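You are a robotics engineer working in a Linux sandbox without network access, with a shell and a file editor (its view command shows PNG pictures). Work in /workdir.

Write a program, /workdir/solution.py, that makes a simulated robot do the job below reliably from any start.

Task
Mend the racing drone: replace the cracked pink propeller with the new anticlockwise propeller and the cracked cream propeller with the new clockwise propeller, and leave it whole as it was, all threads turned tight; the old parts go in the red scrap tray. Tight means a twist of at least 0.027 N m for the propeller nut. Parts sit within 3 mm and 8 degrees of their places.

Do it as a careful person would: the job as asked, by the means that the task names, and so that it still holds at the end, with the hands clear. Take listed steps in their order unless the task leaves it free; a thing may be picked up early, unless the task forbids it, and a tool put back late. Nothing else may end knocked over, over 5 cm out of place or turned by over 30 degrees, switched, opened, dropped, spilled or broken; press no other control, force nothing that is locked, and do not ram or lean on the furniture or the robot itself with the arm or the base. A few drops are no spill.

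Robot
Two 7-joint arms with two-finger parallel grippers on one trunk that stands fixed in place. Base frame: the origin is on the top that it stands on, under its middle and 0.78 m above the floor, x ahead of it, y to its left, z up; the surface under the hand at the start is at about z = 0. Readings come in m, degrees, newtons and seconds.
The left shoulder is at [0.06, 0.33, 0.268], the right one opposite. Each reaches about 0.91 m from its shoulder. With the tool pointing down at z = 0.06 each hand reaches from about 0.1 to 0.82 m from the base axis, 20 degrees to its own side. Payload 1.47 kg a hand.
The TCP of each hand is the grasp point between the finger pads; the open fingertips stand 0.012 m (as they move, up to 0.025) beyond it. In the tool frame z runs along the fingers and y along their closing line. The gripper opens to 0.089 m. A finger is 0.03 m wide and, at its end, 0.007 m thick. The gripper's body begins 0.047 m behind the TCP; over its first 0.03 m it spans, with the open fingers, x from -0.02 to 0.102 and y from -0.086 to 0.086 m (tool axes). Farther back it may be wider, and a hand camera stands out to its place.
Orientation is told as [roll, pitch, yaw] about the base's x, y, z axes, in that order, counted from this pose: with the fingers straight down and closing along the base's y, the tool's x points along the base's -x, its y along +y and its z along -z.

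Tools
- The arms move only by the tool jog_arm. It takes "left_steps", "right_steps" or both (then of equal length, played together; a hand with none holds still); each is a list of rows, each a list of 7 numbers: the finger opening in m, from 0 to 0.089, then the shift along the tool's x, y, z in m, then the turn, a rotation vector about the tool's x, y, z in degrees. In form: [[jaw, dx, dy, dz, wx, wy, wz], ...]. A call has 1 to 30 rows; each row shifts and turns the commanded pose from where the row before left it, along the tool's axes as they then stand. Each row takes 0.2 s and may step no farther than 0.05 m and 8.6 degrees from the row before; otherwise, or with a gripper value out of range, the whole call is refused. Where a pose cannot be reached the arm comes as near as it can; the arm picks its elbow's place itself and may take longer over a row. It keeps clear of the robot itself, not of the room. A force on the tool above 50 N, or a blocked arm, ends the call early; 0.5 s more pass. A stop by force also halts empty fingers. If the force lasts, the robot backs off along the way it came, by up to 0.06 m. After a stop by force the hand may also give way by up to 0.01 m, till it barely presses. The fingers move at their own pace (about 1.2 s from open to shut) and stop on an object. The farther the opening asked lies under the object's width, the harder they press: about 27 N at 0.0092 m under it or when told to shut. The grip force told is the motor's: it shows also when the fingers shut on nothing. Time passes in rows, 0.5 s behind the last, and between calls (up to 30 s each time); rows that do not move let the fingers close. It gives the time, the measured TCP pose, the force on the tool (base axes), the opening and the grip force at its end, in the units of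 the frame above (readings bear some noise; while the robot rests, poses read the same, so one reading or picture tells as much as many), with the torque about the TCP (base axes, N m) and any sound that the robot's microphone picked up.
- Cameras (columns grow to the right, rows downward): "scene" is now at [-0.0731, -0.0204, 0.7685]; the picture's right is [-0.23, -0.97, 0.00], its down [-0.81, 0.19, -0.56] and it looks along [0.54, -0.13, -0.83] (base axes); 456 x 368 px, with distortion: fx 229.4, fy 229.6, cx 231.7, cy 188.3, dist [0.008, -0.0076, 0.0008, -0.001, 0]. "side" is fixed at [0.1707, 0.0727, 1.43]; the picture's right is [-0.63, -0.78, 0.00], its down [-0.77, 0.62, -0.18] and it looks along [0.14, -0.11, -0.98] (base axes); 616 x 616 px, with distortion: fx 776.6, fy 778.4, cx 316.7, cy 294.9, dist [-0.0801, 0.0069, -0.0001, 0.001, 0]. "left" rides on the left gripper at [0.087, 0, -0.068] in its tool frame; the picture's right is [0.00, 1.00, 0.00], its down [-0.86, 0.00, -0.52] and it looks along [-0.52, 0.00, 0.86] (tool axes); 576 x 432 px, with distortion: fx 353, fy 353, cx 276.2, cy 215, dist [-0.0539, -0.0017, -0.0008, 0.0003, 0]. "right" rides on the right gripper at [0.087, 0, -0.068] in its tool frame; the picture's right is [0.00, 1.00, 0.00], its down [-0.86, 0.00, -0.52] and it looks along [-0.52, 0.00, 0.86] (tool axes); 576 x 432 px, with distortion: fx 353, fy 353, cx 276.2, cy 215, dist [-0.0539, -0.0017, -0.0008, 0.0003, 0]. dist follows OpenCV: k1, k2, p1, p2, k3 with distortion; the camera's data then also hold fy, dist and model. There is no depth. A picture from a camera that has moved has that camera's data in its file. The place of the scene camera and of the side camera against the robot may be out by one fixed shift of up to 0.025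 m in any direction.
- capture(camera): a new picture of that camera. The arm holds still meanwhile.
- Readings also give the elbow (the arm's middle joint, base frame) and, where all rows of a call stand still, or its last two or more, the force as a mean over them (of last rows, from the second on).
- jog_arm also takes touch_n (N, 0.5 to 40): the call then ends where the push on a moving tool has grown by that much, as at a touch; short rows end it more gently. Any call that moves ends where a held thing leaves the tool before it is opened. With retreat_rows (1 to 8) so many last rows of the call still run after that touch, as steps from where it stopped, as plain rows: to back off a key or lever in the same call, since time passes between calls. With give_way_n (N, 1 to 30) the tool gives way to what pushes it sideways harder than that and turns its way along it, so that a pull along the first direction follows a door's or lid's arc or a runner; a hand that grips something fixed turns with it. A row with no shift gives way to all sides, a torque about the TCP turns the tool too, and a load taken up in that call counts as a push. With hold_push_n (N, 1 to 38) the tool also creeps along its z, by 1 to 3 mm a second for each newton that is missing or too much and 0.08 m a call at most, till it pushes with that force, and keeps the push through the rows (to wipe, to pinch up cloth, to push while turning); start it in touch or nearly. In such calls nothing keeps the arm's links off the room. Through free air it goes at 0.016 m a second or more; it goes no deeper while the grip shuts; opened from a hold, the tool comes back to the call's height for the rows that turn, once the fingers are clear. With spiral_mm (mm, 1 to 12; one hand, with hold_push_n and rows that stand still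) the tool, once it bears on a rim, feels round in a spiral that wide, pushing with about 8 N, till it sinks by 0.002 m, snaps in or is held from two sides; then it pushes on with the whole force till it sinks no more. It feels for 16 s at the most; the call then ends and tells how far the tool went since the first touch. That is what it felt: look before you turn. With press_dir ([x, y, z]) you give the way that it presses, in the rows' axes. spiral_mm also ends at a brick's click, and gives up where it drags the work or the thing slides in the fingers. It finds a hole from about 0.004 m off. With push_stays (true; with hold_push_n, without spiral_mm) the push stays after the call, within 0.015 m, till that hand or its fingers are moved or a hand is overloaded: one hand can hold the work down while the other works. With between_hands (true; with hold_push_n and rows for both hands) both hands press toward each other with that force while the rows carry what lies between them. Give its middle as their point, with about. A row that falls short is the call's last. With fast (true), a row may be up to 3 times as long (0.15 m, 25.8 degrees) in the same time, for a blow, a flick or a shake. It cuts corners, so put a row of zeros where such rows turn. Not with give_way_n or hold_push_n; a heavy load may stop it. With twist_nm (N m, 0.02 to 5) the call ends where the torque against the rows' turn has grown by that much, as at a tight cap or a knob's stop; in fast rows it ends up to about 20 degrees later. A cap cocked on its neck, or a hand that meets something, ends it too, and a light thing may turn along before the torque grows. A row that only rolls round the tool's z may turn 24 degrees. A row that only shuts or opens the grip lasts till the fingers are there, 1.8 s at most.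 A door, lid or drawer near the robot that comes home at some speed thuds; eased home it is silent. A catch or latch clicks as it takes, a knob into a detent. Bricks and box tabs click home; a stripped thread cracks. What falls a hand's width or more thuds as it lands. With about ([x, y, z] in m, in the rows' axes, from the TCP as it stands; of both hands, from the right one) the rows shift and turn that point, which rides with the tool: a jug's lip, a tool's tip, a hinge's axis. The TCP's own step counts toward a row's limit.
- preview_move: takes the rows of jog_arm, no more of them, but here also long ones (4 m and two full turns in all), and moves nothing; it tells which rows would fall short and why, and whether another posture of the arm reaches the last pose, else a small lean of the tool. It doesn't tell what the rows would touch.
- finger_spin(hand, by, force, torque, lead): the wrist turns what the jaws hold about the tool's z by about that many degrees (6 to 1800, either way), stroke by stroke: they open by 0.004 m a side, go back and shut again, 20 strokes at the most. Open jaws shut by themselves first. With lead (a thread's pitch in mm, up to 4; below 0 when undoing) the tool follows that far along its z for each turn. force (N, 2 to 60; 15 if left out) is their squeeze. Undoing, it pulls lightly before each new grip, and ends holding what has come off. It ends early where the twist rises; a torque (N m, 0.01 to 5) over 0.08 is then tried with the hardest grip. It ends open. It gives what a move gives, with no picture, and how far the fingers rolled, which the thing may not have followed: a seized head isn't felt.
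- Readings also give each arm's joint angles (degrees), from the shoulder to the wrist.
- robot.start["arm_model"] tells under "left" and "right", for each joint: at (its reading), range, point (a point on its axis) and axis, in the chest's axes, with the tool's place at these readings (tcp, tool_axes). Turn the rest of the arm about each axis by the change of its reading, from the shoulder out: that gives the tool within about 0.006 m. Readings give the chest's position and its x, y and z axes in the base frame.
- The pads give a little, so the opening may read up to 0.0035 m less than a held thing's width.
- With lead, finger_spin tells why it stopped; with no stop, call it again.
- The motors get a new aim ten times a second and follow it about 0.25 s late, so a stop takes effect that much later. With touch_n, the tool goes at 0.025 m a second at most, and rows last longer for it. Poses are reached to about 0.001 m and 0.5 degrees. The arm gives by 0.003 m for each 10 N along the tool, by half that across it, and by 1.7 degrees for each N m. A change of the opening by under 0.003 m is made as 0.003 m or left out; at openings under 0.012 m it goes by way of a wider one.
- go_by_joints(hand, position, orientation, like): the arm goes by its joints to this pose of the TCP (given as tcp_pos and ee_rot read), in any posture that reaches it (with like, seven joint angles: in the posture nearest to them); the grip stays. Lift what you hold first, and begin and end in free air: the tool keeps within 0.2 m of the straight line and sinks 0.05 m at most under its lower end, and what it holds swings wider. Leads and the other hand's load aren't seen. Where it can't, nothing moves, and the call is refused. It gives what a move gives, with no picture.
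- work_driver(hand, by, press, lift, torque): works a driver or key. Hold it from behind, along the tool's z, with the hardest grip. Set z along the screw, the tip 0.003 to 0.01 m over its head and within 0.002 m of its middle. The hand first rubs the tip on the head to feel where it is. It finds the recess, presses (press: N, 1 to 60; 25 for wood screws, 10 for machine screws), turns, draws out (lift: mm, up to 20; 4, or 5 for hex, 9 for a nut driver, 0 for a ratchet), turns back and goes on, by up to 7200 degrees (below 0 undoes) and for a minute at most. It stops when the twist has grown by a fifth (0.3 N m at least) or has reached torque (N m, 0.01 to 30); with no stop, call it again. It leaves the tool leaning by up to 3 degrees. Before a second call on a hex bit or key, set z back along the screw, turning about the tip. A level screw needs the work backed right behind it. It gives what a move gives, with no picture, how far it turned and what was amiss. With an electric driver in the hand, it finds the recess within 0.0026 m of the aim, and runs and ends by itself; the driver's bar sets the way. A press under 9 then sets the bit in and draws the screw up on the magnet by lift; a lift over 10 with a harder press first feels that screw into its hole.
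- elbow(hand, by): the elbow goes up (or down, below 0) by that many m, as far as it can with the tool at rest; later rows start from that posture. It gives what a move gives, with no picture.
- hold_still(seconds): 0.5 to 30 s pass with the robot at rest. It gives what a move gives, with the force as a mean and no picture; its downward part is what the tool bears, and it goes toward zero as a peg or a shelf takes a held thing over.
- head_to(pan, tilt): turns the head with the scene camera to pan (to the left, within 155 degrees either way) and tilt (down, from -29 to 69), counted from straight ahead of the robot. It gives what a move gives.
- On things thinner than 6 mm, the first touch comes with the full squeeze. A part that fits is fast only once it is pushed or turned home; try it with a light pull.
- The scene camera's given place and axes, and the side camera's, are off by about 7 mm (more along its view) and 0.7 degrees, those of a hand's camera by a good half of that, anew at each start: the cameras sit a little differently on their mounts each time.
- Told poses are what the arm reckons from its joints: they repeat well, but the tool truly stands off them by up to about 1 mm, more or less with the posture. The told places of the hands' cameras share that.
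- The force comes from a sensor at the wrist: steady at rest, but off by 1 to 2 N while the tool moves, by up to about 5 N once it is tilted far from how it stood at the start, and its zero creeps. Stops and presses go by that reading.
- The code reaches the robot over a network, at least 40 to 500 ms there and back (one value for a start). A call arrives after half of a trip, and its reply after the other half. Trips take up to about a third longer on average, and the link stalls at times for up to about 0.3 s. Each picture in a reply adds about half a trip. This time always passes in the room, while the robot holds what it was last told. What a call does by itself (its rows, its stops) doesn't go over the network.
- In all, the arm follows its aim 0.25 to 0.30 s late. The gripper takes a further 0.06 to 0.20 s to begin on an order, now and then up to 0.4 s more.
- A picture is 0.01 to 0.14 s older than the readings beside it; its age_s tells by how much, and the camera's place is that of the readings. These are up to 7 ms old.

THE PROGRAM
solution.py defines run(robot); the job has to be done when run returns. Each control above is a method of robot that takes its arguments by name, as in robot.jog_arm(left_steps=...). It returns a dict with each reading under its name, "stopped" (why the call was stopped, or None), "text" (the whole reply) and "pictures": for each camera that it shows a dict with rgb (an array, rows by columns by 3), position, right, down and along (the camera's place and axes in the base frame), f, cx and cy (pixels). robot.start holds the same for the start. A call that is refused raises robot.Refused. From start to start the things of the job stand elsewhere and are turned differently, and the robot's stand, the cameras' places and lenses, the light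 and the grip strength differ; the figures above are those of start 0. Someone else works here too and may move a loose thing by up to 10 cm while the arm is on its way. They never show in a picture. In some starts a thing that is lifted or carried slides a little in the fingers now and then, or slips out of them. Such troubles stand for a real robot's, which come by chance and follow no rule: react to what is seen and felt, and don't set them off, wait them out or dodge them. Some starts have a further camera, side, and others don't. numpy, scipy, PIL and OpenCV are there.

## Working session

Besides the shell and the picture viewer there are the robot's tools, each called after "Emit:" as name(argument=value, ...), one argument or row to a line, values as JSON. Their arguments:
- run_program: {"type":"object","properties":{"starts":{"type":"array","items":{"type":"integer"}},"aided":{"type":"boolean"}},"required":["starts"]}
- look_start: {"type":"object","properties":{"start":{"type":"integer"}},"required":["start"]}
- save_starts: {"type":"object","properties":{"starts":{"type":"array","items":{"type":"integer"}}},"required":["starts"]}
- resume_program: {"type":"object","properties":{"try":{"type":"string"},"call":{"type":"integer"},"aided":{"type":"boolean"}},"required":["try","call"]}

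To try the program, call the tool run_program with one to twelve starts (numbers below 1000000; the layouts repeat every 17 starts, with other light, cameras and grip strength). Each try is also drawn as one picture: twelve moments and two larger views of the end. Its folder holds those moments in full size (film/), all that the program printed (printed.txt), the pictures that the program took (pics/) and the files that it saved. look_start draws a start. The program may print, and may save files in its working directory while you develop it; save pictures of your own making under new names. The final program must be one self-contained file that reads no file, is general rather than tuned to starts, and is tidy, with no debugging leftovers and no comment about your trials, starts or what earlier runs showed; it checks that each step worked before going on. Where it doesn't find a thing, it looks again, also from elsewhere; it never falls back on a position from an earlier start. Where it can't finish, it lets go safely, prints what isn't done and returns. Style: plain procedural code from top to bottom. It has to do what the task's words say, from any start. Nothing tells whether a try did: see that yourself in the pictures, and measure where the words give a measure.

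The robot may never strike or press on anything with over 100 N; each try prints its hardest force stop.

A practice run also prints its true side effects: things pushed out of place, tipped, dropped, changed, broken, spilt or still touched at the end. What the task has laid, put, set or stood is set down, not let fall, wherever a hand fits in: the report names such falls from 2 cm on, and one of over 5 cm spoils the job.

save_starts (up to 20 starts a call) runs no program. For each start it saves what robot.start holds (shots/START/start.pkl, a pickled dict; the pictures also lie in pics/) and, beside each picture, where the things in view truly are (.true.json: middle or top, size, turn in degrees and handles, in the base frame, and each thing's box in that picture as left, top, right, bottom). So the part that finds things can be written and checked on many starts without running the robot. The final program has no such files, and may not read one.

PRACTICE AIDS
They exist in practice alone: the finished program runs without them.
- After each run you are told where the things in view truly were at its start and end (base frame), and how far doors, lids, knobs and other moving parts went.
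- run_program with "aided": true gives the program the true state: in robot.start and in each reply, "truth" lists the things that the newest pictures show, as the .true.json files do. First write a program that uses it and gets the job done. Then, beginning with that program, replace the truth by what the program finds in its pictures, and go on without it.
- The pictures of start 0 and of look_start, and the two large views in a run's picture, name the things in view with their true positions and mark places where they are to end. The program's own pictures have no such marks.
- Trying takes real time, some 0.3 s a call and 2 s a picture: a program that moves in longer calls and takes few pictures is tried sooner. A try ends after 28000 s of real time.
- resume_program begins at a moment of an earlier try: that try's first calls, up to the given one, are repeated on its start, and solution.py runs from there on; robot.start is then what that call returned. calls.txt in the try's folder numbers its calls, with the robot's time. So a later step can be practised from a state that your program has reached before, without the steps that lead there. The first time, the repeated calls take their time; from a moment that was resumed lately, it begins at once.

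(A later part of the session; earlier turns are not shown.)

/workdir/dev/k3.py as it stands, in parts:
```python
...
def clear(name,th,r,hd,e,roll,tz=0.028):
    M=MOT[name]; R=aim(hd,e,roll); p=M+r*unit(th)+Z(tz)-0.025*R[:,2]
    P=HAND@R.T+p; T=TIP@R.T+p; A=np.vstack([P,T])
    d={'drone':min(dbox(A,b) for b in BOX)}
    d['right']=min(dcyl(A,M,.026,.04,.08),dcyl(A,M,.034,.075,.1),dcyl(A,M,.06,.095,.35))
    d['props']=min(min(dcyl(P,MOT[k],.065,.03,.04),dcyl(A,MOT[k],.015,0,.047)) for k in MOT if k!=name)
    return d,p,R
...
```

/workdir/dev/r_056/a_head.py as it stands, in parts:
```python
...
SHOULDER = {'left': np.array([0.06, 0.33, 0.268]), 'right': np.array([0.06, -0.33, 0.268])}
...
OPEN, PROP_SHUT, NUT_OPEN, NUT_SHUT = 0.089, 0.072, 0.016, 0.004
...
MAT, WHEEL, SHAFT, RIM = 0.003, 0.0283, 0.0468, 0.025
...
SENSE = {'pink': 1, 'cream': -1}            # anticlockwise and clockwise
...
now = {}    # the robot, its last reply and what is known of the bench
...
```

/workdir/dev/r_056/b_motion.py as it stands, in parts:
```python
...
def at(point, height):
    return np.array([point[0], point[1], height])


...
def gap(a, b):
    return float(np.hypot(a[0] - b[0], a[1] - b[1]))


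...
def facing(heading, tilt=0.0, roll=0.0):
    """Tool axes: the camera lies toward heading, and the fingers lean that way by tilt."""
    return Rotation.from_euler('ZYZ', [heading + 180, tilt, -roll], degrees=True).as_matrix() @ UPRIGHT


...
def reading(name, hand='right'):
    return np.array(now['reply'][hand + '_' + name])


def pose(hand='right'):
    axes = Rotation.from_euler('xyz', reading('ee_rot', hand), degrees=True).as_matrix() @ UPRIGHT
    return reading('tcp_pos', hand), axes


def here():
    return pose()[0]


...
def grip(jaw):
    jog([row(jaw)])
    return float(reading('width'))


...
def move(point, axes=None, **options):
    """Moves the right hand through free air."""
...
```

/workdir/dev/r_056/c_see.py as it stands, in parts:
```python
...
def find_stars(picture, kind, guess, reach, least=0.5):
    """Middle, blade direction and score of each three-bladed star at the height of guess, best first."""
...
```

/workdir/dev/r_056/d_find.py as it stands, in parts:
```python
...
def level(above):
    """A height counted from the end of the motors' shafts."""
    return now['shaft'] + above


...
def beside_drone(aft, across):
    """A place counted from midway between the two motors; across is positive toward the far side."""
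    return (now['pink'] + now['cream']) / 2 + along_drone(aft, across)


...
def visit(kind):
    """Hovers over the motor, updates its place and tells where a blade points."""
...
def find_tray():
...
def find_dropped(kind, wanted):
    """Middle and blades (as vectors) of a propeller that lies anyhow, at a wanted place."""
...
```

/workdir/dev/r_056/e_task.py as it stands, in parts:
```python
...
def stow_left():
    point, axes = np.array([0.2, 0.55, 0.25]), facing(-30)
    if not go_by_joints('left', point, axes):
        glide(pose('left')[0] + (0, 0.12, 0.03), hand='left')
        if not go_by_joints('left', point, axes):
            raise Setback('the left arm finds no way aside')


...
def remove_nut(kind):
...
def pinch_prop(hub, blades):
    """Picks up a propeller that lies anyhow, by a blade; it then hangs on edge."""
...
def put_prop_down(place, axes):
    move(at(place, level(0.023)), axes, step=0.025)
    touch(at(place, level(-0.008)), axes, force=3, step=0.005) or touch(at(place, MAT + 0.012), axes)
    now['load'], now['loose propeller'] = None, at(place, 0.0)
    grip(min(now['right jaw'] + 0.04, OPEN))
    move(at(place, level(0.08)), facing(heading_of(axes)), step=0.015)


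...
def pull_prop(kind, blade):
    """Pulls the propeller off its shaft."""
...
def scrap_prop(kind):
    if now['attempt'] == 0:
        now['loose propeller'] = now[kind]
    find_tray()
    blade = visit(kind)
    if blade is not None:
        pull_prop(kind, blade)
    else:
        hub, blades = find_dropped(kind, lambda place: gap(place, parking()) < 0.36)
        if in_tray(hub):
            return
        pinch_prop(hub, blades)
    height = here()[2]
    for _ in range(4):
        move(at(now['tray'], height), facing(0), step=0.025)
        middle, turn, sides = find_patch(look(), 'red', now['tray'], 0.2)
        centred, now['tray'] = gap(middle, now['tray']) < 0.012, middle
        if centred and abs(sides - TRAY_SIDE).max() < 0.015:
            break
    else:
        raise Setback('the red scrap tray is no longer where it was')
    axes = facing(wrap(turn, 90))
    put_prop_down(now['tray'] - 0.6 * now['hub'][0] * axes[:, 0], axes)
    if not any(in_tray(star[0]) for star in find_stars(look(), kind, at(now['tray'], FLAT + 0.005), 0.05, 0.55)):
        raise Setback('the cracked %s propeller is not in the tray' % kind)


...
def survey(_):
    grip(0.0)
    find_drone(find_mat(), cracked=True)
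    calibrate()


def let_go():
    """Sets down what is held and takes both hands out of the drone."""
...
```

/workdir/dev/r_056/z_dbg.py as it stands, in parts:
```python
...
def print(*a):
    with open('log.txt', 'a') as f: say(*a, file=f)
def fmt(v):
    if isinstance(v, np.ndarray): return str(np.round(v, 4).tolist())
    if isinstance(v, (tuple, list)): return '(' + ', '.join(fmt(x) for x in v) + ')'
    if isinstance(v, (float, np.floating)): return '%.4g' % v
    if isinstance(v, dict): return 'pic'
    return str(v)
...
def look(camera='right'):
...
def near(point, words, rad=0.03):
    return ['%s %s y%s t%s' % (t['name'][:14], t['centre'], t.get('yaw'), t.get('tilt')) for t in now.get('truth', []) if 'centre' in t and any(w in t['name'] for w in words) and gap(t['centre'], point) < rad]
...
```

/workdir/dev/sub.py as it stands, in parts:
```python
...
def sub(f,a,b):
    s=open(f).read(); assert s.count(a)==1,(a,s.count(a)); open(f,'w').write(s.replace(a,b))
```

View /workdir/dev/trays_056.png

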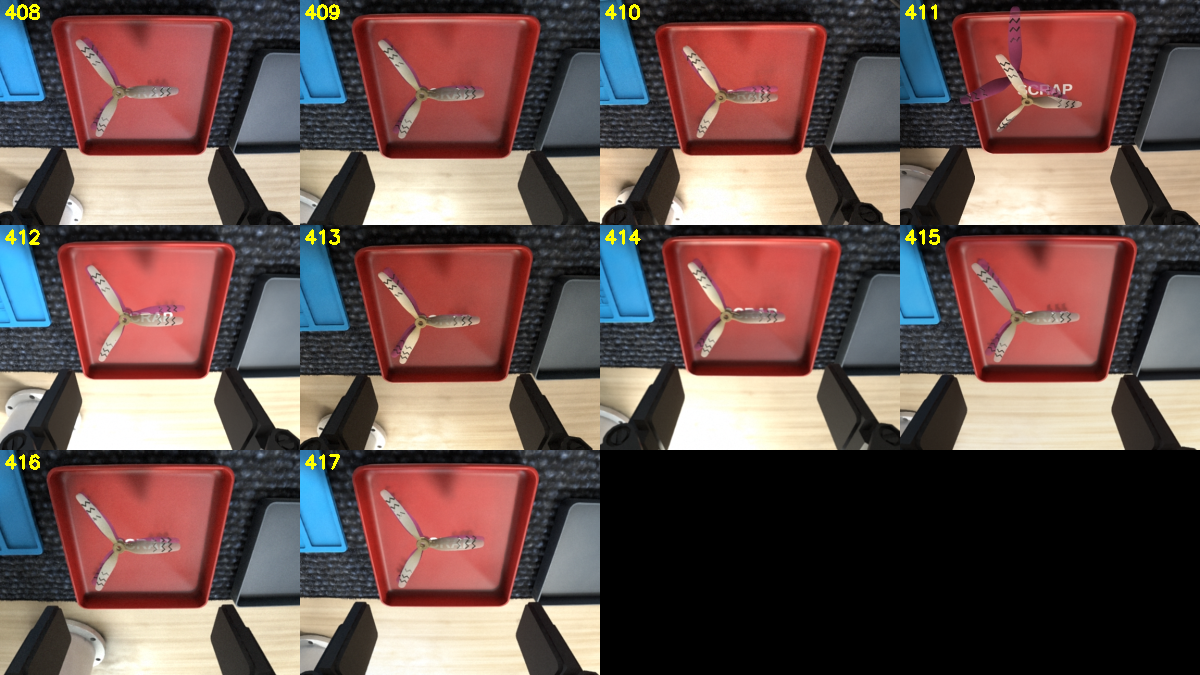

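View /workdir/dev/ends_056.png

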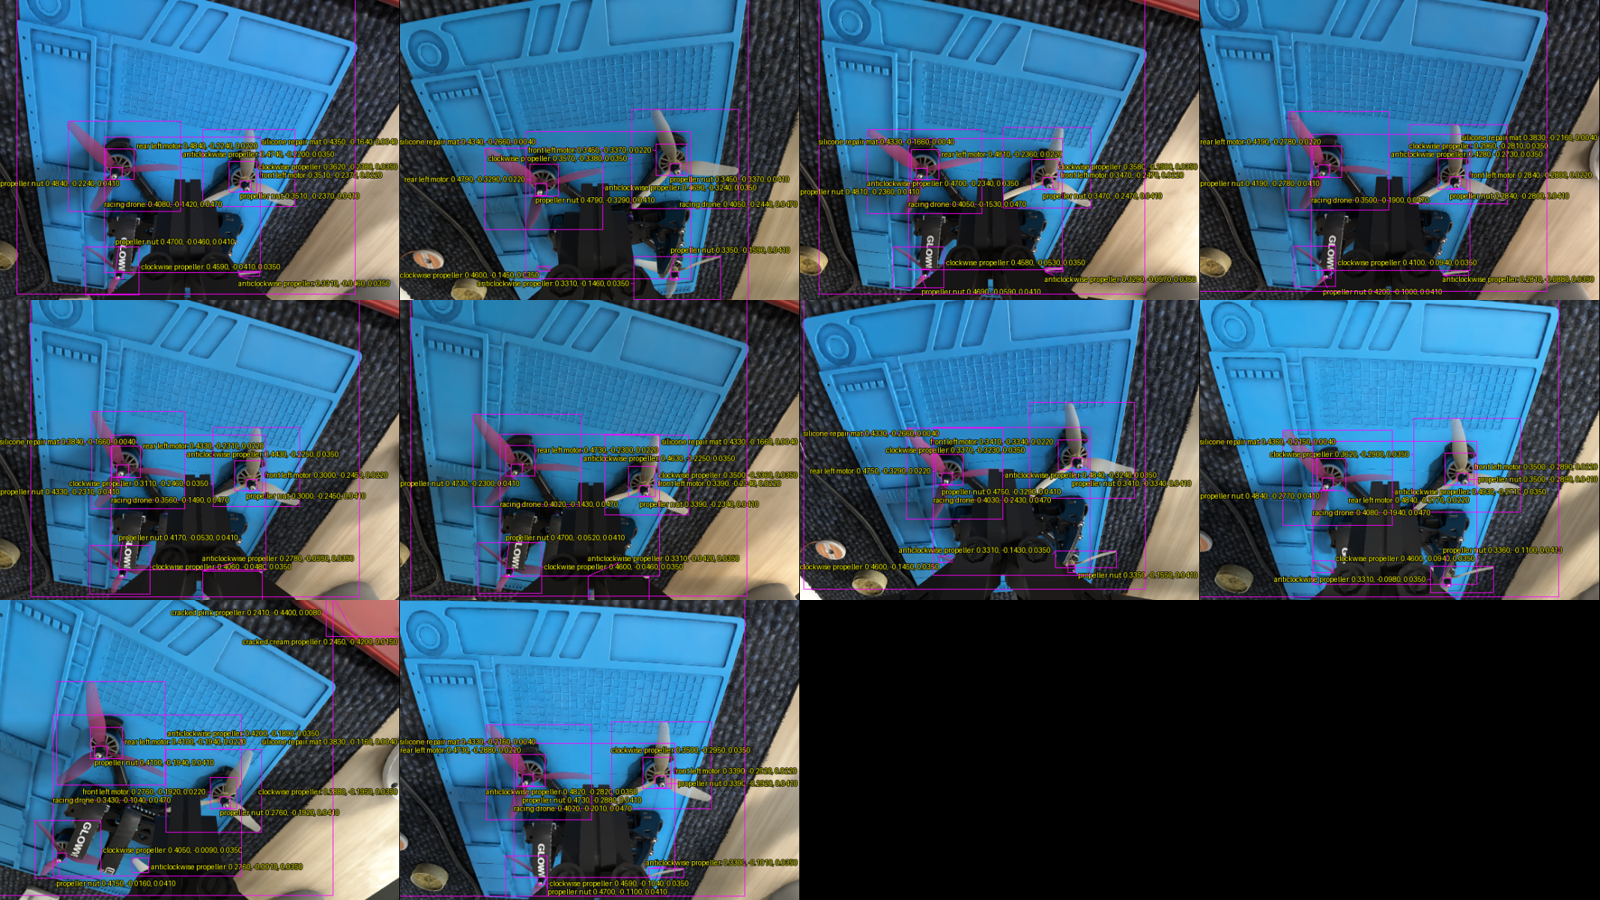

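```bash
cd /workdir && grep -l "scrapping.*slipped" runs/0[4-5]*/printed.txt | while read f; do echo $f $(grep "scrapping" $f | sed 's/While scrapping the cracked //' | cut -c1-40 | tr '\n' '|'); done; cat dev/t6.py; cat dev/r/z_dbg.py
```

```text
runs/056_start411/printed.txt pink propeller: the propeller slipped ou|pink propeller: the fingers do not get h|
CHANCE={'remove_nut':0.15,'scrap_prop':0.15,'fit_prop':0.25,'fit_nut':0.2}
LENGTH={'remove_nut':0.11,'scrap_prop':0.42,'fit_prop':0.8,'fit_nut':0.13}
def SETUP(robot):
    global glide
    rng=np.random.default_rng(int(abs(np.array(robot.start['right_tcp_pos'])).sum()*1e4)+SEED)
    plan={'left':None,'step':None}
    for name in CHANCE:
        def make(name,fn):
            def stepped(kind):
                if now['attempt']==0:
                    plan['left']=rng.uniform(0.01,LENGTH[name]) if rng.random()<CHANCE[name] else None
                return fn(kind)
            return stepped
        globals()[name]=make(name,globals()[name])
    _glide=glide
    def glide(point, axes=None, hand='right', step=0.04, jaw=None, **options):
        if hand=='right' and now['load'] and plan['left'] is not None:
            origin,start=aim(); d=np.linalg.norm(point-origin)
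            if d>plan['left'] and step>0.0015:
                u=plan['left']/d; plan['left']=None
                turn=Rotation.from_matrix(start.T@(start if axes is None else axes)).as_rotvec()
                _glide(origin+u*(point-origin),start@Rotation.from_rotvec(u*turn).as_matrix(),hand,step,jaw,**options)
                j=now['right jaw']; print('DROP',now['load'],state()); grip(min(OPEN,j+0.02)); grip(j)
                return True
            plan['left']=max(plan['left']-d,0.0005)
        return _glide(point,axes,hand,step,jaw,**options)
SEED=7


import pickle, sys, traceback
say = print
def print(*a):
    with open('log.txt', 'a') as f: say(*a, file=f)
def fmt(v):
    if isinstance(v, np.ndarray): return str(np.round(v, 4).tolist())
    if isinstance(v, (tuple, list)): return '(' + ', '.join(fmt(x) for x in v) + ')'
    if isinstance(v, (float, np.floating)): return '%.4g' % v
    if isinstance(v, dict): return 'pic'
    return str(v)
def state():
    r = now['reply']
    return 't%.0f c%d %s h%.0f w%.4f F%s T%.2f' % (r['t'], now.get('calls', 0), r['right_tcp_pos'], wrap(heading_of(pose()[1])), r['right_width'], r['right_ft_force'], r['right_torque'][2])
_order = order
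def order(control, **arguments):
    s = _order(control, **arguments); r = now['reply']
    now['calls'] = now.get('calls', 0) + 1
    heard = [l for l in r['text'].split('\n') if 'heard' in l]
    if s and 'changed by' not in s or heard:
        print('    !!', state(), control, (s or '')[:90], heard)
    return s
def look(camera='right'):
    r = now['robot'].capture(camera=camera); now['calls'] = now.get('calls', 0) + 1
    pic = dict(r['pictures'][camera]); pic['truth'] = r.get('truth'); now['truth'] = r.get('truth') or []
    now['shots'] = now.get('shots', 0) + 1
    f = sys._getframe(1)
    while f.f_code.co_name in ('overhead', 'see_loose', 'wrapped', '<listcomp>'): f = f.f_back
    pic['mount'] = now['mount']; pic['reading'] = {k: v for k, v in now['reply'].items() if k not in ('pictures', 'truth', 'arm_model')}
    pic['now'] = {k: v for k, v in now.items() if k not in ('robot', 'reply', 'truth')}
    pickle.dump(pic, open('%03d_%s.pkl' % (now['shots'], f.f_code.co_name), 'wb'))
    return placed(pic, now['mount'] if camera == 'right' else np.zeros(6))
def near(point, words, rad=0.03):
    return ['%s %s y%s t%s' % (t['name'][:14], t['centre'], t.get('yaw'), t.get('tilt')) for t in now.get('truth', []) if 'centre' in t and any(w in t['name'] for w in words) and gap(t['centre'], point) < rad]
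def traced(name, extra=None, enter=False):
    fn = globals()[name]
    def wrapped(*a, **k):
        if enter: print('==', name, fmt(a), state())
        r = fn(*a, **k)
        if not enter: print('  ', name, fmt(r) if r is not None else '', extra(a, r) if extra else state())
        return r
    globals()[name] = wrapped
for _n in ('survey', 'remove_nut', 'scrap_prop', 'fit_prop', 'fit_nut', 'let_go'): traced(_n, enter=True)
for _n in ('touch', 'feel_round', 'feel_top', 'turn_rotor', 'take_prop', 'pinch_prop', 'lay_prop_flat', 'crossing', 'slide_drone', 'retrieve_nut', 'pick_nut', 'park_nut', 'block'): traced(_n)
traced('calibrate', lambda a, r: fmt(now['mount']))
traced('find_drone', lambda a, r: fmt((now['pink'], now['cream'], now['aft'])))
traced('find_tray', lambda a, r: fmt(now['tray']))
traced('find_new', lambda a, r: near(r[0], ['propeller']))
traced('fit_star', lambda a, r: '#%d %s' % (now['shots'], near(r[0], ['wise', 'cracked'], 0.025)))
traced('sweep', lambda a, r: '#%d %s' % (now['shots'], near(a[1], ['wise'], 0.025)))
traced('find_hub', lambda a, r: 'guess %s %s' % (fmt(a[1]), near(r[0], ['wise', 'cracked'], 0.02)))
traced('find_nut', lambda a, r: '#%d %s' % (now['shots'], near(r[0], ['propeller nut'], 0.03)))
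traced('see_motor', lambda a, r: '#%d %s %s' % (now['shots'], fmt(now[a[0]][:2]), near(now[a[0]], ['motor', 'prop'], 0.02)))
_run = run
def run(robot):
    try:
        if 'SETUP' in globals(): SETUP(robot)
        if 'TEST' in globals(): return TEST(robot)
        _run(robot)
        overhead(beside_drone(-0.03, -0.06), 0.4)
        print('END', state()); print('\n'.join(near(parking(), ['prop'], 0.4)))
    except Exception as e:
        print(traceback.format_exc()); say('FAILED', repr(e))
def go_on(robot, steps, attempt=0):
    try:
        for step, kind in steps:
            for now['attempt'] in range(attempt, 9):
                try:
                    step(kind); break
                except (Setback, robot.Refused) as setback:
                    print('While %s: %s.' % (kind, setback)); let_go()
            else:
                print('FAILED STEP'); break
            now['loose propeller'], now['misses'], attempt = None, 0, 0
        overhead(beside_drone(-0.03, -0.06), 0.4)
        print('END', state()); print('\n'.join(near(parking(), ['prop'], 0.4)))
    except Exception as e:
        print(traceback.format_exc())
```

```bash
cd /workdir && for f in $(grep -l "While scrapping" runs/0[3-5]*/log.txt); do python - "$f" <<'E'
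import sys,re
L=open(sys.argv[1]).read().split('\n')
kinds=set(re.findall(r'While scrapping the cracked (\w+)','\n'.join(L)))
tray=[l for l in L if 'find_tray' in l]
end=[l for l in L[-14:] if l.startswith('cracked')]
print(sys.argv[1].split('/')[1],kinds,tray[-1].strip()[:45] if tray else '',[e[:60] for e in end])
E
done
```

```text
039_start123 {'cream'} find_tray  [0.2441, -0.5035, 0.025] ['cracked pink p [0.238, -0.489, 0.008] y169.0 t0', 'cracked cream  [0.413, -0.339, 0.009] y-102.0 t0']
039_start126 {'cream'} find_tray  [0.2972, -0.5532, 0.025] ['cracked pink p [0.29, -0.54, 0.008] y170.0 t0', 'cracked cream  [0.455, -0.405, 0.009] y140.0 t0']
040_start9 {'pink'} find_tray  [0.298, -0.5566, 0.025] ['cracked pink p [0.398, -0.491, 0.017] y56.0 t24', 'cracked cream  [0.351, -0.28, 0.035] y-88.0 t0']
047_start121 {'pink'} find_tray  [0.2968, -0.5066, 0.025] ['cracked pink p [0.292, -0.491, 0.008] y173.0 t0', 'cracked cream  [0.348, -0.23, 0.035] y-89.0 t0']
047_start123 {'pink'} find_tray  [0.2439, -0.5038, 0.025] ['cracked pink p [0.219, -0.514, 0.008] y141.0 t0', 'cracked cream  [0.295, -0.228, 0.035] y-90.0 t0']
047_start124 {'pink'} find_tray  [0.2965, -0.5057, 0.025] ['cracked pink p [0.29, -0.505, 0.008] y-122.0 t0', 'cracked cream  [0.347, -0.231, 0.035] y-90.0 t0']
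047_start129 {'pink'} find_tray  [0.298, -0.5031, 0.025] ['cracked pink p [0.289, -0.503, 0.008] y-119.0 t0', 'cracked cream  [0.351, -0.23, 0.035] y-88.0 t0']
051_start119 {'cream'} find_tray  [0.2961, -0.5061, 0.025] ['cracked pink p [0.291, -0.492, 0.008] y173.0 t0', 'cracked cream  [0.294, -0.471, 0.015] y-44.0 t2']
051_start127 {'pink'} find_tray  [0.2441, -0.453, 0.025] ['cracked pink p [0.233, -0.427, 0.013] y1.0 t12', 'cracked cream  [0.246, -0.417, 0.015] y-38.0 t13']
051_start129 {'pink'} find_tray  [0.3002, -0.5059, 0.025] ['cracked pink p [0.279, -0.49, 0.008] y-21.0 t14', 'cracked cream  [0.302, -0.469, 0.01] y-42.0 t9']
051_start134 {'cream'} find_tray  [0.2963, -0.5543, 0.025] ['cracked pink p [0.291, -0.537, 0.009] y172.0 t6', 'cracked cream  [0.275, -0.573, 0.007] y76.0 t10']
051_start9 {'pink', 'cream'} find_tray  [0.299, -0.5554, 0.025] ['cracked pink p [0.281, -0.541, 0.01] y27.0 t8', 'cracked cream  [0.295, -0.572, 0.012] y-168.0 t16']
055_start318 {'pink'} find_tray  [0.2968, -0.6035, 0.025] ['cracked pink p [0.29, -0.59, 0.008] y170.0 t0', 'cracked cream  [0.297, -0.567, 0.015] y-40.0 t2']
```

```bash
cd /workdir && cat dev/t10.py; cat dev/sub.py; grep -n "^==" runs/055_start311/log.txt | cut -c1-120; ls runs/055_start311 | head -80 | tr '\n' ' '
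```

```text
def TEST(robot):
    now.clear()
    now.update({'robot': robot, 'reply': robot.start, 'mount': np.zeros(6), 'shaft': SHAFT, 'load': None, 'snapped': False, 'way back': [], 'slid': False, 'peg': np.zeros(3)})
    for hand in SHOULDER:
        now[hand + ' aim'], now[hand + ' jaw'] = pose(hand), min(OPEN, float(reading('width', hand)))
    stow_left(); now['attempt']=0; survey(None)
    now['loose propeller'], now['misses'] = None, 0
    rng=np.random.default_rng(int(abs(np.array(robot.start['right_tcp_pos'])).sum()*1e4)+SEED)
    kind='pink' if rng.random()<0.5 else 'cream'
    remove_nut(kind)
    for cycle in range(5):
        t0=now['reply']['t']
        for now['attempt'] in range(cycle>0,9):
            try:
                rest_rotor(kind)
                m=ready_nut(kind); ax=facing(bearing(m)-65); move(at(m,level(0.03)),ax); block(kind); pick_nut(m,ax); break
            except (Setback, robot.Refused) as e:
                print('While',e); let_go()
        else:
            print('GAVE UP'); break
        print('GOT',now['attempt'],'%.0f s'%(now['reply']['t']-t0),fmt(beside_drone(0,0)),fmt(now['aft']))
        if cycle==4:
            park_nut(); unblock(); break
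        u=np.clip(rng.uniform(-0.25,1.1),0,1)
        where=at(parking()+u*(now[kind]-parking()),level(0.038) if u>0 else rng.uniform(0.04,0.085))
        move(where,facing(bearing(where)-65+30*u),step=0.02)
        print('DROP',kind,cycle,fmt(u),fmt(where-beside_drone(0,0)))
        grip(0.024); now['load'],now['loose nut']=None,at(here(),0)
        let_go()
    overhead(beside_drone(-0.03, -0.06), 0.4)
SEED=5
D='/workdir/dev/r/d_find.py'; E='/workdir/dev/r/e_task.py'; A='/workdir/dev/r/a_head.py'; B='/workdir/dev/r/b_motion.py'; C='/workdir/dev/r/c_see.py'; Z='/workdir/dev/r/z_dbg.py'
def sub(f,a,b):
    s=open(f).read(); assert s.count(a)==1,(a,s.count(a)); open(f,'w').write(s.replace(a,b))
1:== survey (None) t2 c1 [0.4093, -0.4931, 0.2689] h-180 w0.0888 F[0.0, 0.1, 0.0] T0.00
4:== remove_nut (pink) t31 c23 [0.3173, -0.1774, 0.197] h-73 w0.0300 F[-0.2, 0.1, -0.1] T0.00
15:== scrap_prop (pink) t172 c74 [0.4124, -0.3015, 0.0764] h-60 w0.0244 F[0.0, 0.2, -0.1] T-0.01
24:== fit_prop (pink) t216 c99 [0.2963, -0.5056, 0.1264] h-0 w0.0888 F[0.1, 0.2, -0.3] T-0.01
43:== fit_nut (pink) t308 c149 [0.4749, -0.2355, 0.0901] h-82 w0.0300 F[0.1, 0.1, -0.2] T-0.01
62:== remove_nut (cream) t488 c220 [0.4754, -0.2376, 0.0807] h-82 w0.0000 F[-0.2, 0.3, -0.3] T-0.01
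73:== scrap_prop (cream) t633 c273 [0.4157, -0.3043, 0.0767] h-61 w0.0244 F[-0.2, 0.1, -0.4] T-0.01
82:== fit_prop (cream) t670 c298 [0.2959, -0.505, 0.1274] h0 w0.0888 F[-0.1, 0.1, -0.1] T-0.01
102:== fit_nut (cream) t758 c348 [0.3451, -0.2462, 0.0897] h-79 w0.0300 F[0.0, 0.6, -0.2] T-0.03
001_find_mat.pkl 002_find_drone.pkl 003_calibrate.pkl 004_calibrate.pkl 005_calibrate.pkl 006_calibrate.pkl 007_calibrate.pkl 008_calibrate.pkl 009_calibrate.pkl 010_calibrate.pkl 011_visit.pkl 012_visit.pkl 013_visit.pkl 014_find_tray.pkl 015_visit.pkl 016_pull_prop.pkl 017_scrap_prop.pkl 018_scrap_prop.pkl 019_visit.pkl 020_find_new.pkl 021_pick_prop.pkl 022_thread_prop.pkl 023_visit.pkl 024_visit.pkl 025_visit.pkl 026_visit.pkl 027_visit.pkl 028_visit.pkl 029_see_nut.pkl 030_see_nut.pkl 031_see_nut.pkl 032_start_nut.pkl 033_start_nut.pkl 034_visit.pkl 035_visit.pkl 036_visit.pkl 037_visit.pkl 038_find_tray.pkl 039_visit.pkl 040_pull_prop.pkl 041_scrap_prop.pkl 042_scrap_prop.pkl 043_visit.pkl 044_find_new.pkl 045_pick_prop.pkl 046_thread_prop.pkl 047_visit.pkl 048_visit.pkl 049_visit.pkl 050_visit.pkl 051_visit.pkl 052_visit.pkl 053_see_nut.pkl 054_see_nut.pkl 055_see_nut.pkl 056_start_nut.pkl 057_start_nut.pkl 058_visit.pkl 059_run.pkl calls.txt film film.png log.txt pics printed.txt solution.py 
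```

```bash
cd /workdir && python - <<'E'
exec(open('dev/sub.py').read())
sub(E,"""    put_prop_down(now['tray'] - 0.6 * now['hub'][0] * axes[:, 0], axes)
""","""    topple = 0.025 * SENSE[kind] * (blade is None)      # one that hangs on edge falls over sideways
    put_prop_down(now['tray'] + axes @ (-0.6 * now['hub'][0], topple, 0), axes)
""")
E
cat > dev/t11.py <<'E'
def TEST(robot):
    now.clear()
    now.update({'robot': robot, 'reply': robot.start, 'mount': np.zeros(6), 'shaft': SHAFT, 'load': None, 'snapped': False, 'way back': [], 'slid': False, 'peg': np.zeros(3)})
    for hand in SHOULDER:
        now[hand + ' aim'], now[hand + ' jaw'] = pose(hand), min(OPEN, float(reading('width', hand)))
    stow_left(); now['attempt']=0; survey(None)
    now['loose propeller'], now['misses'] = None, 0
    rng=np.random.default_rng(int(abs(np.array(robot.start['right_tcp_pos'])).sum()*1e4)+SEED)
    kind=KIND(rng)
    remove_nut(kind); find_tray(); pull_prop(kind, visit(kind))
    for cycle in range(5):
        where=at(beside_drone(rng.uniform(0.0,0.08),rng.uniform(-0.2,-0.13)),here()[2])
        move(where,facing(rng.uniform(-60,60)),step=0.02)
        if cycle: move(at(where,level(0.05)))
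        grip(OPEN); now['load'],now['loose propeller']=None,at(here(),0); now['misses']=0
        let_go()
        for now['attempt'] in range(1,9):
            try:
                scrap_prop(kind); break
            except (Setback, robot.Refused) as e:
                print('While',e); let_go()
        else:
            print('GAVE UP'); break
        pic=look(); st=find_stars(pic,kind,at(now['tray'],0.012),0.06,0.4)
        print('LANDED',kind,cycle,now['attempt'],fmt(now['hub']),[(fmt((s[0]-now['tray'])[:2]),fmt(s[1]),fmt(s[2])) for s in st],near(now['tray'],['cracked'],0.1))
        cv2.imwrite('landed_%d.png'%cycle,pic['rgb'][...,::-1])
        if cycle==4 or not st: break
        for now['misses'] in range(4):
            try:
                hub,blades=find_dropped(kind,lambda p:gap(p,now['tray'])<0.1) if now.update({'loose propeller':now['tray']}) is None else None
                pinch_prop(hub,blades); break
            except (Setback, robot.Refused) as e:
                print('While taking out',e); let_go()
        else: break
SEED=5
KIND=lambda rng: 'pink' if rng.random()<0.5 else 'cream'
E
dev/build.sh dev/r/z_dbg.py dev/t11.py
```

```text
1302 dev/final.py
```

Emit:
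run_program(
  starts=[311,312,313,317],
  aided=true,
)

```text
start 311: the program ran to its end; ended at 836 s after 508 calls; force stops 0; side effects: none; picture: runs/057_start311/film.png
truly, at the start (base frame, m): clockwise propeller middle [0.461, -0.05, 0.035], turned -90.0 degrees; anticlockwise propeller middle [0.514, 0.279, 0.024], turned -64.0 degrees; anticlockwise propeller middle [0.332, -0.046, 0.035], turned -90.0 degrees; clockwise propeller middle [0.569, 0.16, 0.024], turned -64.0 degrees; propeller nut middle [0.472, -0.056, 0.041], turned -90.0 degrees; propeller nut middle [0.473, -0.234, 0.041], turned -90.0 degrees; propeller nut middle [0.336, -0.058, 0.041], turned -90.0 degrees; cracked pink propeller middle [0.483, -0.238, 0.035], turned -90.0 degrees; cracked cream propeller middle [0.346, -0.228, 0.035], turned -90.0 degrees; red scrap tray top [0.295, -0.505, 0.004], turned -90.0 degrees; soldering iron cord middle [0.485, -0.627, 0.037]; red scrap tray middle [0.295, -0.505, 0.013], turned -90.0 degrees; soldering iron middle [0.663, -0.542, 0.113], turned -91.0 degrees; drinking glass middle [0.606, -0.438, 0.052], turned -90.0 degrees; battery connector middle [0.415, -0.11, 0.055], turned to 67.1 degrees (shut 0.0, open 82.0); rear right motor middle [0.472, -0.056, 0.022], turned to -0.0 degrees (shut 0.0, open 360.0)
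truly, at the end (base frame, m): clockwise propeller middle [0.462, -0.048, 0.035], turned -89.0 degrees; anticlockwise propeller middle [0.514, 0.279, 0.024], turned -64.0 degrees; anticlockwise propeller middle [0.333, -0.046, 0.035], turned -89.0 degrees; clockwise propeller middle [0.569, 0.16, 0.024], turned -64.0 degrees; propeller nut middle [0.472, -0.054, 0.041], turned -89.0 degrees; propeller nut middle [0.416, -0.299, 0.007], turned -60.0 degrees; propeller nut middle [0.336, -0.058, 0.041], turned -89.0 degrees; cracked pink propeller middle [0.312, -0.56, 0.008], turned -145.0 degrees; cracked cream propeller middle [0.349, -0.228, 0.035], turned -89.0 degrees; red scrap tray top [0.326, -0.533, 0.004], turned -108.0 degrees; red scrap tray middle [0.326, -0.533, 0.013], turned -108.0 degrees; soldering iron cord middle [0.485, -0.627, 0.037]; propeller tray middle [0.277, -0.7, 0.009], turned -90.0 degrees; spare arm middle [0.289, 0.545, 0.005], turned -90.0 degrees; temperature dial middle [0.582, -0.594, 0.017], turned to 0.0 degrees (shut 0.0, open 270.0); spare arm middle [0.317, 0.545, 0.005], turned -90.0 degrees
truly, parts that move: battery connector turns from 0 (shut) to 82 (open) degrees: 67.1 at the start, 67.1 to 67.1 on the way, 67.1 at the end; rear right motor turns from 0 (shut) to 360 (open) degrees: -0 at the start, -0 to -0 on the way, -0 at the end; front left motor turns from 0 (shut) to 360 (open) degrees: -0 at the start, -0 to -0 on the way, -0 at the end; rear left motor turns from 0 (shut) to 360 (open) degrees: -0 at the start, -40.1 to 31.7 on the way, 30 at the end; front right motor turns from 0 (shut) to 360 (open) degrees: -0 at the start, -0 to -0 on the way, -0 at the end; second screw box lid turns from 0 (shut) to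 150 (open) degrees: -0 at the start, -0 to -0 on the way, -0 at the end; third screw box lid turns from 0 (shut) to 150 (open) degrees: -0 at the start, -0 to -0 on the way, -0 at the end; first screw box lid turns from 0 (shut) to 150 (open) degrees: -0 at the start, -0 to -0 on the way, -0 at the end

start 312: the program ran to its end; ended at 827 s after 464 calls; force stops 0; side effects: pr scrap was pushed out of place; picture: runs/057_start312/film.png
truly, at the start (base frame, m): clockwise propeller middle [0.461, -0.15, 0.035], turned -90.0 degrees; anticlockwise propeller middle [0.5, 0.169, 0.024], turned -90.0 degrees; anticlockwise propeller middle [0.332, -0.146, 0.035], turned -90.0 degrees; clockwise propeller middle [0.498, 0.038, 0.024], turned -90.0 degrees; propeller nut middle [0.472, -0.156, 0.041], turned -90.0 degrees; propeller nut middle [0.473, -0.334, 0.041], turned -90.0 degrees; cracked pink propeller middle [0.483, -0.338, 0.035], turned -90.0 degrees; cracked cream propeller middle [0.346, -0.328, 0.035], turned -90.0 degrees; red scrap tray top [0.295, -0.605, 0.004], turned -90.0 degrees; coiled cable middle [0.688, -0.494, 0.467], turned -4.0 degrees; drinking glass middle [0.605, -0.538, 0.052], turned -90.0 degrees; rear right motor middle [0.472, -0.156, 0.022], turned to -0.0 degrees (shut 0.0, open 360.0); battery connector middle [0.415, -0.21, 0.055], turned to 67.1 degrees (shut 0.0, open 82.0); soldering iron middle [0.663, -0.642, 0.113], turned -91.0 degrees; rear left motor middle [0.473, -0.334, 0.022], turned to -0.0 degrees (shut 0.0, open 360.0); first screw box lid middle [0.555, -0.088, 0.01], turned to -0.0 degrees (shut 0.0, open 150.0)
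truly, at the end (base frame, m): clockwise propeller middle [0.461, -0.149, 0.035], turned -90.0 degrees; anticlockwise propeller middle [0.5, 0.169, 0.024], turned -90.0 degrees; anticlockwise propeller middle [0.332, -0.145, 0.035], turned -90.0 degrees; clockwise propeller middle [0.498, 0.038, 0.024], turned -90.0 degrees; propeller nut middle [0.471, -0.155, 0.041], turned -90.0 degrees; propeller nut middle [0.411, -0.4, 0.007], turned 104.0 degrees; cracked pink propeller middle [0.301, -0.666, 0.013], turned 115.0 degrees; cracked cream propeller middle [0.346, -0.328, 0.035], turned -90.0 degrees; red scrap tray top [0.335, -0.645, 0.004], turned -112.0 degrees; red scrap tray middle [0.335, -0.645, 0.013], turned -112.0 degrees; soldering iron cord middle [0.485, -0.727, 0.037]; propeller tray middle [0.274, -0.807, 0.009], turned -92.0 degrees; spare arm middle [0.289, 0.445, 0.005], turned -90.0 degrees; spare motor middle [0.362, 0.497, 0.02], turned -35.0 degrees; tip sponge middle [0.618, -0.65, 0.041], turned -90.0 degrees; spare arm middle [0.317, 0.445, 0.005], turned -90.0 degrees
truly, parts that move: rear right motor turns from 0 (shut) to 360 (open) degrees: -0 at the start, -0 to -0 on the way, 0 at the end; battery connector turns from 0 (shut) to 82 (open) degrees: 67.1 at the start, 67.1 to 67.1 on the way, 67.1 at the end; rear left motor turns from 0 (shut) to 360 (open) degrees: -0 at the start, -27.4 to 28.9 on the way, 28.4 at the end; first screw box lid turns from 0 (shut) to 150 (open) degrees: -0 at the start, -0 to -0 on the way, -0 at the end; front left motor turns from 0 (shut) to 360 (open) degrees: -0 at the start, -0 to -0 on the way, -0 at the end; front right motor turns from 0 (shut) to 360 (open) degrees: -0 at the start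, -0 to -0 on the way, -0 at the end; second screw box lid turns from 0 (shut) to 150 (open) degrees: -0 at the start, -0 to -0 on the way, -0 at the end; third screw box lid turns from 0 (shut) to 150 (open) degrees: -0 at the start, -0 to -0 on the way, -0 at the end

start 313: the program ran to its end; ended at 364 s after 165 calls; force stops 0; side effects: none; picture: runs/057_start313/film.png
truly, at the start (base frame, m): clockwise propeller middle [0.461, -0.1, 0.035], turned -90.0 degrees; anticlockwise propeller middle [0.527, 0.221, 0.024], turned -100.0 degrees; anticlockwise propeller middle [0.332, -0.096, 0.035], turned -90.0 degrees; clockwise propeller middle [0.502, 0.093, 0.024], turned -100.0 degrees; propeller nut middle [0.472, -0.106, 0.041], turned -90.0 degrees; propeller nut middle [0.473, -0.284, 0.041], turned -90.0 degrees; propeller nut middle [0.339, -0.287, 0.041], turned -90.0 degrees; cracked pink propeller middle [0.483, -0.288, 0.035], turned -90.0 degrees; cracked cream propeller middle [0.346, -0.278, 0.035], turned -90.0 degrees; red scrap tray top [0.295, -0.555, 0.004], turned -90.0 degrees; coiled cable middle [0.688, -0.444, 0.467], turned -4.0 degrees; battery connector middle [0.415, -0.16, 0.055], turned to 67.1 degrees (shut 0.0, open 82.0); rear right motor middle [0.472, -0.106, 0.022], turned to -0.0 degrees (shut 0.0, open 360.0); drinking glass middle [0.606, -0.488, 0.052], turned -90.0 degrees; soldering iron middle [0.663, -0.592, 0.113], turned -91.0 degrees; first screw box lid middle [0.555, -0.037, 0.01], turned to -0.0 degrees (shut 0.0, open 150.0)
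truly, at the end (base frame, m): clockwise propeller middle [0.461, -0.099, 0.035], turned -89.0 degrees; anticlockwise propeller middle [0.527, 0.221, 0.024], turned -100.0 degrees; anticlockwise propeller middle [0.332, -0.097, 0.035], turned -89.0 degrees; clockwise propeller middle [0.502, 0.093, 0.024], turned -100.0 degrees; propeller nut middle [0.471, -0.105, 0.041], turned -89.0 degrees; propeller nut middle [0.475, -0.283, 0.041], turned -89.0 degrees; propeller nut middle [0.335, -0.109, 0.041], turned -89.0 degrees; propeller nut middle [0.413, -0.352, 0.007], turned -9.0 degrees; cracked pink propeller middle [0.485, -0.287, 0.035], turned -89.0 degrees; cracked cream propeller middle [0.451, -0.45, 0.006], turned -104.0 degrees; red scrap tray top [0.299, -0.551, 0.004], turned -85.0 degrees; drinking glass middle [0.606, -0.488, 0.052], turned -90.0 degrees; rear left motor middle [0.475, -0.283, 0.022], turned to -0.0 degrees (shut 0.0, open 360.0); flux syringe middle [0.667, -0.425, 0.01], turned 104.0 degrees; soldering iron cord middle [0.485, -0.677, 0.037]; hex driver middle [0.722, -0.36, 0.094], turned -100.0 degrees
truly, parts that move: battery connector turns from 0 (shut) to 82 (open) degrees: 67.1 at the start, 67.1 to 67.1 on the way, 67.1 at the end; rear right motor turns from 0 (shut) to 360 (open) degrees: -0 at the start, -0 to -0 on the way, -0 at the end; first screw box lid turns from 0 (shut) to 150 (open) degrees: -0 at the start, -0 to -0 on the way, -0 at the end; front left motor turns from 0 (shut) to 360 (open) degrees: -0 at the start, -0 to 25.2 on the way, 19.7 at the end; front right motor turns from 0 (shut) to 360 (open) degrees: -0 at the start, -0 to -0 on the way, -0 at the end; rear left motor turns from 0 (shut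) to 360 (open) degrees: -0 at the start, -0 to -0 on the way, -0 at the end
FAILED Setback('the propeller slipped out of the fingers')

start 317: the program ran to its end; ended at 840 s after 502 calls; force stops 0; side effects: none; picture: runs/057_start317/film.png
truly, at the start (base frame, m): clockwise propeller middle [0.461, -0.1, 0.035], turned -90.0 degrees; anticlockwise propeller middle [0.506, 0.226, 0.024], turned -85.0 degrees; anticlockwise propeller middle [0.332, -0.096, 0.035], turned -90.0 degrees; clockwise propeller middle [0.514, 0.095, 0.024], turned -85.0 degrees; propeller nut middle [0.472, -0.106, 0.041], turned -90.0 degrees; propeller nut middle [0.473, -0.284, 0.041], turned -90.0 degrees; propeller nut middle [0.336, -0.108, 0.041], turned -90.0 degrees; propeller nut middle [0.339, -0.287, 0.041], turned -90.0 degrees; cracked pink propeller middle [0.483, -0.288, 0.035], turned -90.0 degrees; cracked cream propeller middle [0.346, -0.278, 0.035], turned -90.0 degrees; red scrap tray top [0.295, -0.555, 0.004], turned -90.0 degrees; red scrap tray middle [0.295, -0.555, 0.013], turned -90.0 degrees; soldering iron middle [0.663, -0.592, 0.113], turned -91.0 degrees; soldering iron cord middle [0.485, -0.677, 0.037]; coiled cable middle [0.688, -0.444, 0.467], turned -4.0 degrees; drinking glass middle [0.605, -0.488, 0.052], turned -90.0 degrees
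truly, at the end (base frame, m): clockwise propeller middle [0.46, -0.102, 0.035], turned -90.0 degrees; anticlockwise propeller middle [0.506, 0.226, 0.024], turned -85.0 degrees; anticlockwise propeller middle [0.331, -0.097, 0.035], turned -90.0 degrees; clockwise propeller middle [0.514, 0.095, 0.024], turned -85.0 degrees; propeller nut middle [0.47, -0.108, 0.041], turned -90.0 degrees; propeller nut middle [0.47, -0.286, 0.041], turned -90.0 degrees; propeller nut middle [0.334, -0.109, 0.041], turned -90.0 degrees; propeller nut middle [0.422, -0.344, 0.007], turned -152.0 degrees; cracked pink propeller middle [0.48, -0.29, 0.035], turned -90.0 degrees; cracked cream propeller middle [0.303, -0.529, 0.008], turned 75.0 degrees; red scrap tray top [0.322, -0.538, 0.004], turned -77.0 degrees; red scrap tray middle [0.322, -0.538, 0.013], turned -77.0 degrees; front left motor middle [0.336, -0.288, 0.022], turned to 24.3 degrees (shut 0.0, open 360.0); soldering iron cord middle [0.485, -0.677, 0.037]; spare arm middle [0.289, 0.495, 0.005], turned -90.0 degrees; propeller tray middle [0.277, -0.75, 0.009], turned -90.0 degrees
truly, parts that move: battery connector turns from 0 (shut) to 82 (open) degrees: 67.1 at the start, 67.1 to 67.1 on the way, 67.1 at the end; front left motor turns from 0 (shut) to 360 (open) degrees: -0 at the start, -0 to 25.9 on the way, 24.3 at the end; front right motor turns from 0 (shut) to 360 (open) degrees: -0 at the start, -0 to -0 on the way, 0 at the end; rear left motor turns from 0 (shut) to 360 (open) degrees: -0 at the start, -0 to -0 on the way, -0 at the end; temperature dial turns from 0 (shut) to 270 (open) degrees: 0 at the start, 0 to 0 on the way, 0 at the end
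```

```bash
cd /workdir && for s in 311 312 313 317; do echo == $s; grep -E "LANDED|While|find_tray" runs/057_start$s/log.txt | cut -c1-210; done; python - <<'E'
import cv2,glob,numpy as np
rows=[]
for s in (311,312,313,317):
    r=[cv2.resize(cv2.imread(f),(288,216),interpolation=cv2.INTER_AREA) for f in sorted(glob.glob('/workdir/runs/057_start%d/landed_*.png'%s))]
    while len(r)<5: r.append(np.zeros((216,288,3),np.uint8))
    rows.append(np.hstack(r))
cv2.imwrite('/workdir/dev/landed.png',np.vstack(rows))
E
```

```text
== 311
   find_tray  [0.2967, -0.5057, 0.025]
   find_tray  [0.2966, -0.5054, 0.025]
While the propeller slipped out of the fingers
   find_tray  [0.297, -0.5061, 0.025]
While the fingers do not get hold of the propeller
   find_tray  [0.2958, -0.5057, 0.025]
While the fingers have caught something else with the propeller
   find_tray  [0.296, -0.5055, 0.025]
LANDED pink 0 4 [-0.0308, -0.0008, 0.0217] [('[-0.0087, -0.0152]', '211.2', '0.9527')] ['cracked pink p [0.276, -0.52, 0.008] y114.0 t0']
   find_tray  [0.302, -0.511, 0.025]
LANDED pink 1 1 [-0.0378, 0.0003, 0.0274] [('[-0.014, 0.0047]', '91.86', '0.9653')] ['cracked pink p [0.293, -0.495, 0.008] y-5.0 t0']
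   find_tray  [0.3104, -0.5179, 0.025]
LANDED pink 2 1 [-0.0385, 0.0002, 0.0231] [('[-0.0173, -0.0084]', '201.1', '0.9507')] ['cracked pink p [0.281, -0.523, 0.008] y104.0 t0']
   find_tray  [0.3141, -0.5236, 0.025]
LANDED pink 3 1 [-0.0293, 0.0009, 0.0233] [('[-0.0126, -0.0135]', '83.09', '0.9704')] ['cracked pink p [0.307, -0.527, 0.008] y-14.0 t0']
   find_tray  [0.3253, -0.5346, 0.025]
LANDED pink 4 1 [-0.0296, -0.0013, 0.0201] [('[-0.0164, -0.0164]', '312.9', '0.9572')] ['cracked pink p [0.312, -0.56, 0.008] y-145.0 t0']
== 312
   find_tray  [0.2969, -0.6061, 0.025]
   find_tray  [0.2969, -0.6051, 0.025]
LANDED pink 0 1 [-0.029, -0.0039, 0.0215] [('[-0.0133, -0.015]', '93.97', '0.9494')] ['cracked pink p [0.286, -0.61, 0.008] y-3.0 t0']
   find_tray  [0.3065, -0.6119, 0.025]
While the propeller slipped out of the fingers
   find_tray  [0.3052, -0.6132, 0.025]
LANDED pink 1 2 [-0.0295, 0.0004, 0.0162] [('[-0.0088, -0.0181]', '340.3', '0.9681')] ['cracked pink p [0.303, -0.639, 0.008] y-117.0 t0']
   find_tray  [0.3163, -0.6255, 0.025]
LANDED pink 2 1 [-0.0281, 0.0049, 0.017] [('[-0.015, -0.017]', '319.5', '0.9653')] ['cracked pink p [0.303, -0.652, 0.008] y-137.0 t0']
   find_tray  [0.3287, -0.6371, 0.025]
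LANDED pink 3 1 [-0.0306, 0.001, 0.0226] [('[-0.0164, -0.0045]', '198.4', '0.975')] ['cracked pink p [0.301, -0.638, 0.008] y101.0 t0']
   find_tray  [0.3346, -0.6452, 0.025]
LANDED pink 4 1 [-0.0299, -0.0001, 0.0228] [('[-0.021, -0.0188]', '209.5', '0.8834')] ['cracked pink p [0.301, -0.666, 0.013] y115.0 t13']
== 313
   find_tray  [0.298, -0.5542, 0.025]
   find_tray  [0.2984, -0.5547, 0.025]
LANDED cream 0 1 [-0.0387, 0.0028, 0.021] [('[-0.0101, 0.0109]', '263.6', '0.66')] ['cracked cream  [0.274, -0.551, 0.008] y74.0 t0']
== 317
   find_tray  [0.2942, -0.5548, 0.025]
   find_tray  [0.2956, -0.554, 0.025]
LANDED cream 0 1 [-0.0304, 0.0024, 0.0226] [('[-0.0125, 0.0155]', '19.34', '0.7136')] ['cracked cream  [0.273, -0.546, 0.008] y69.0 t0']
While taking out the propeller slipped out of the fingers
   find_tray  [0.2936, -0.5539, 0.025]
While the propeller slipped out of the fingers
   find_tray  [0.294, -0.5545, 0.025]
LANDED cream 1 2 [-0.0298, 0.0016, 0.0151] [('[-0.0106, 0.0146]', '26.21', '0.7085')] ['cracked cream  [0.283, -0.529, 0.008] y-44.0 t0']
   find_tray  [0.3049, -0.5436, 0.025]
LANDED cream 2 1 [-0.0307, 0.0019, 0.0216] [('[-0.0114, 0.0121]', '32.11', '0.6746')] ['cracked cream  [0.292, -0.521, 0.008] y-38.0 t0']
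   find_tray  [0.316, -0.5361, 0.025]
While the propeller slipped out of the fingers
   find_tray  [0.3153, -0.5361, 0.025]
LANDED cream 3 2 [-0.0388, 0.0007, 0.0245] [('[-0.0158, -0.0012]', '32.34', '0.6354')] ['cracked cream  [0.299, -0.527, 0.008] y-38.0 t0']
   find_tray  [0.3202, -0.5375, 0.025]
LANDED cream 4 1 [-0.0214, 0.002, 0.0324] [('[-0.0084, 0.0156]', '25.43', '0.6741')] ['cracked cream  [0.303, -0.529, 0.008] y75.0 t0']
```

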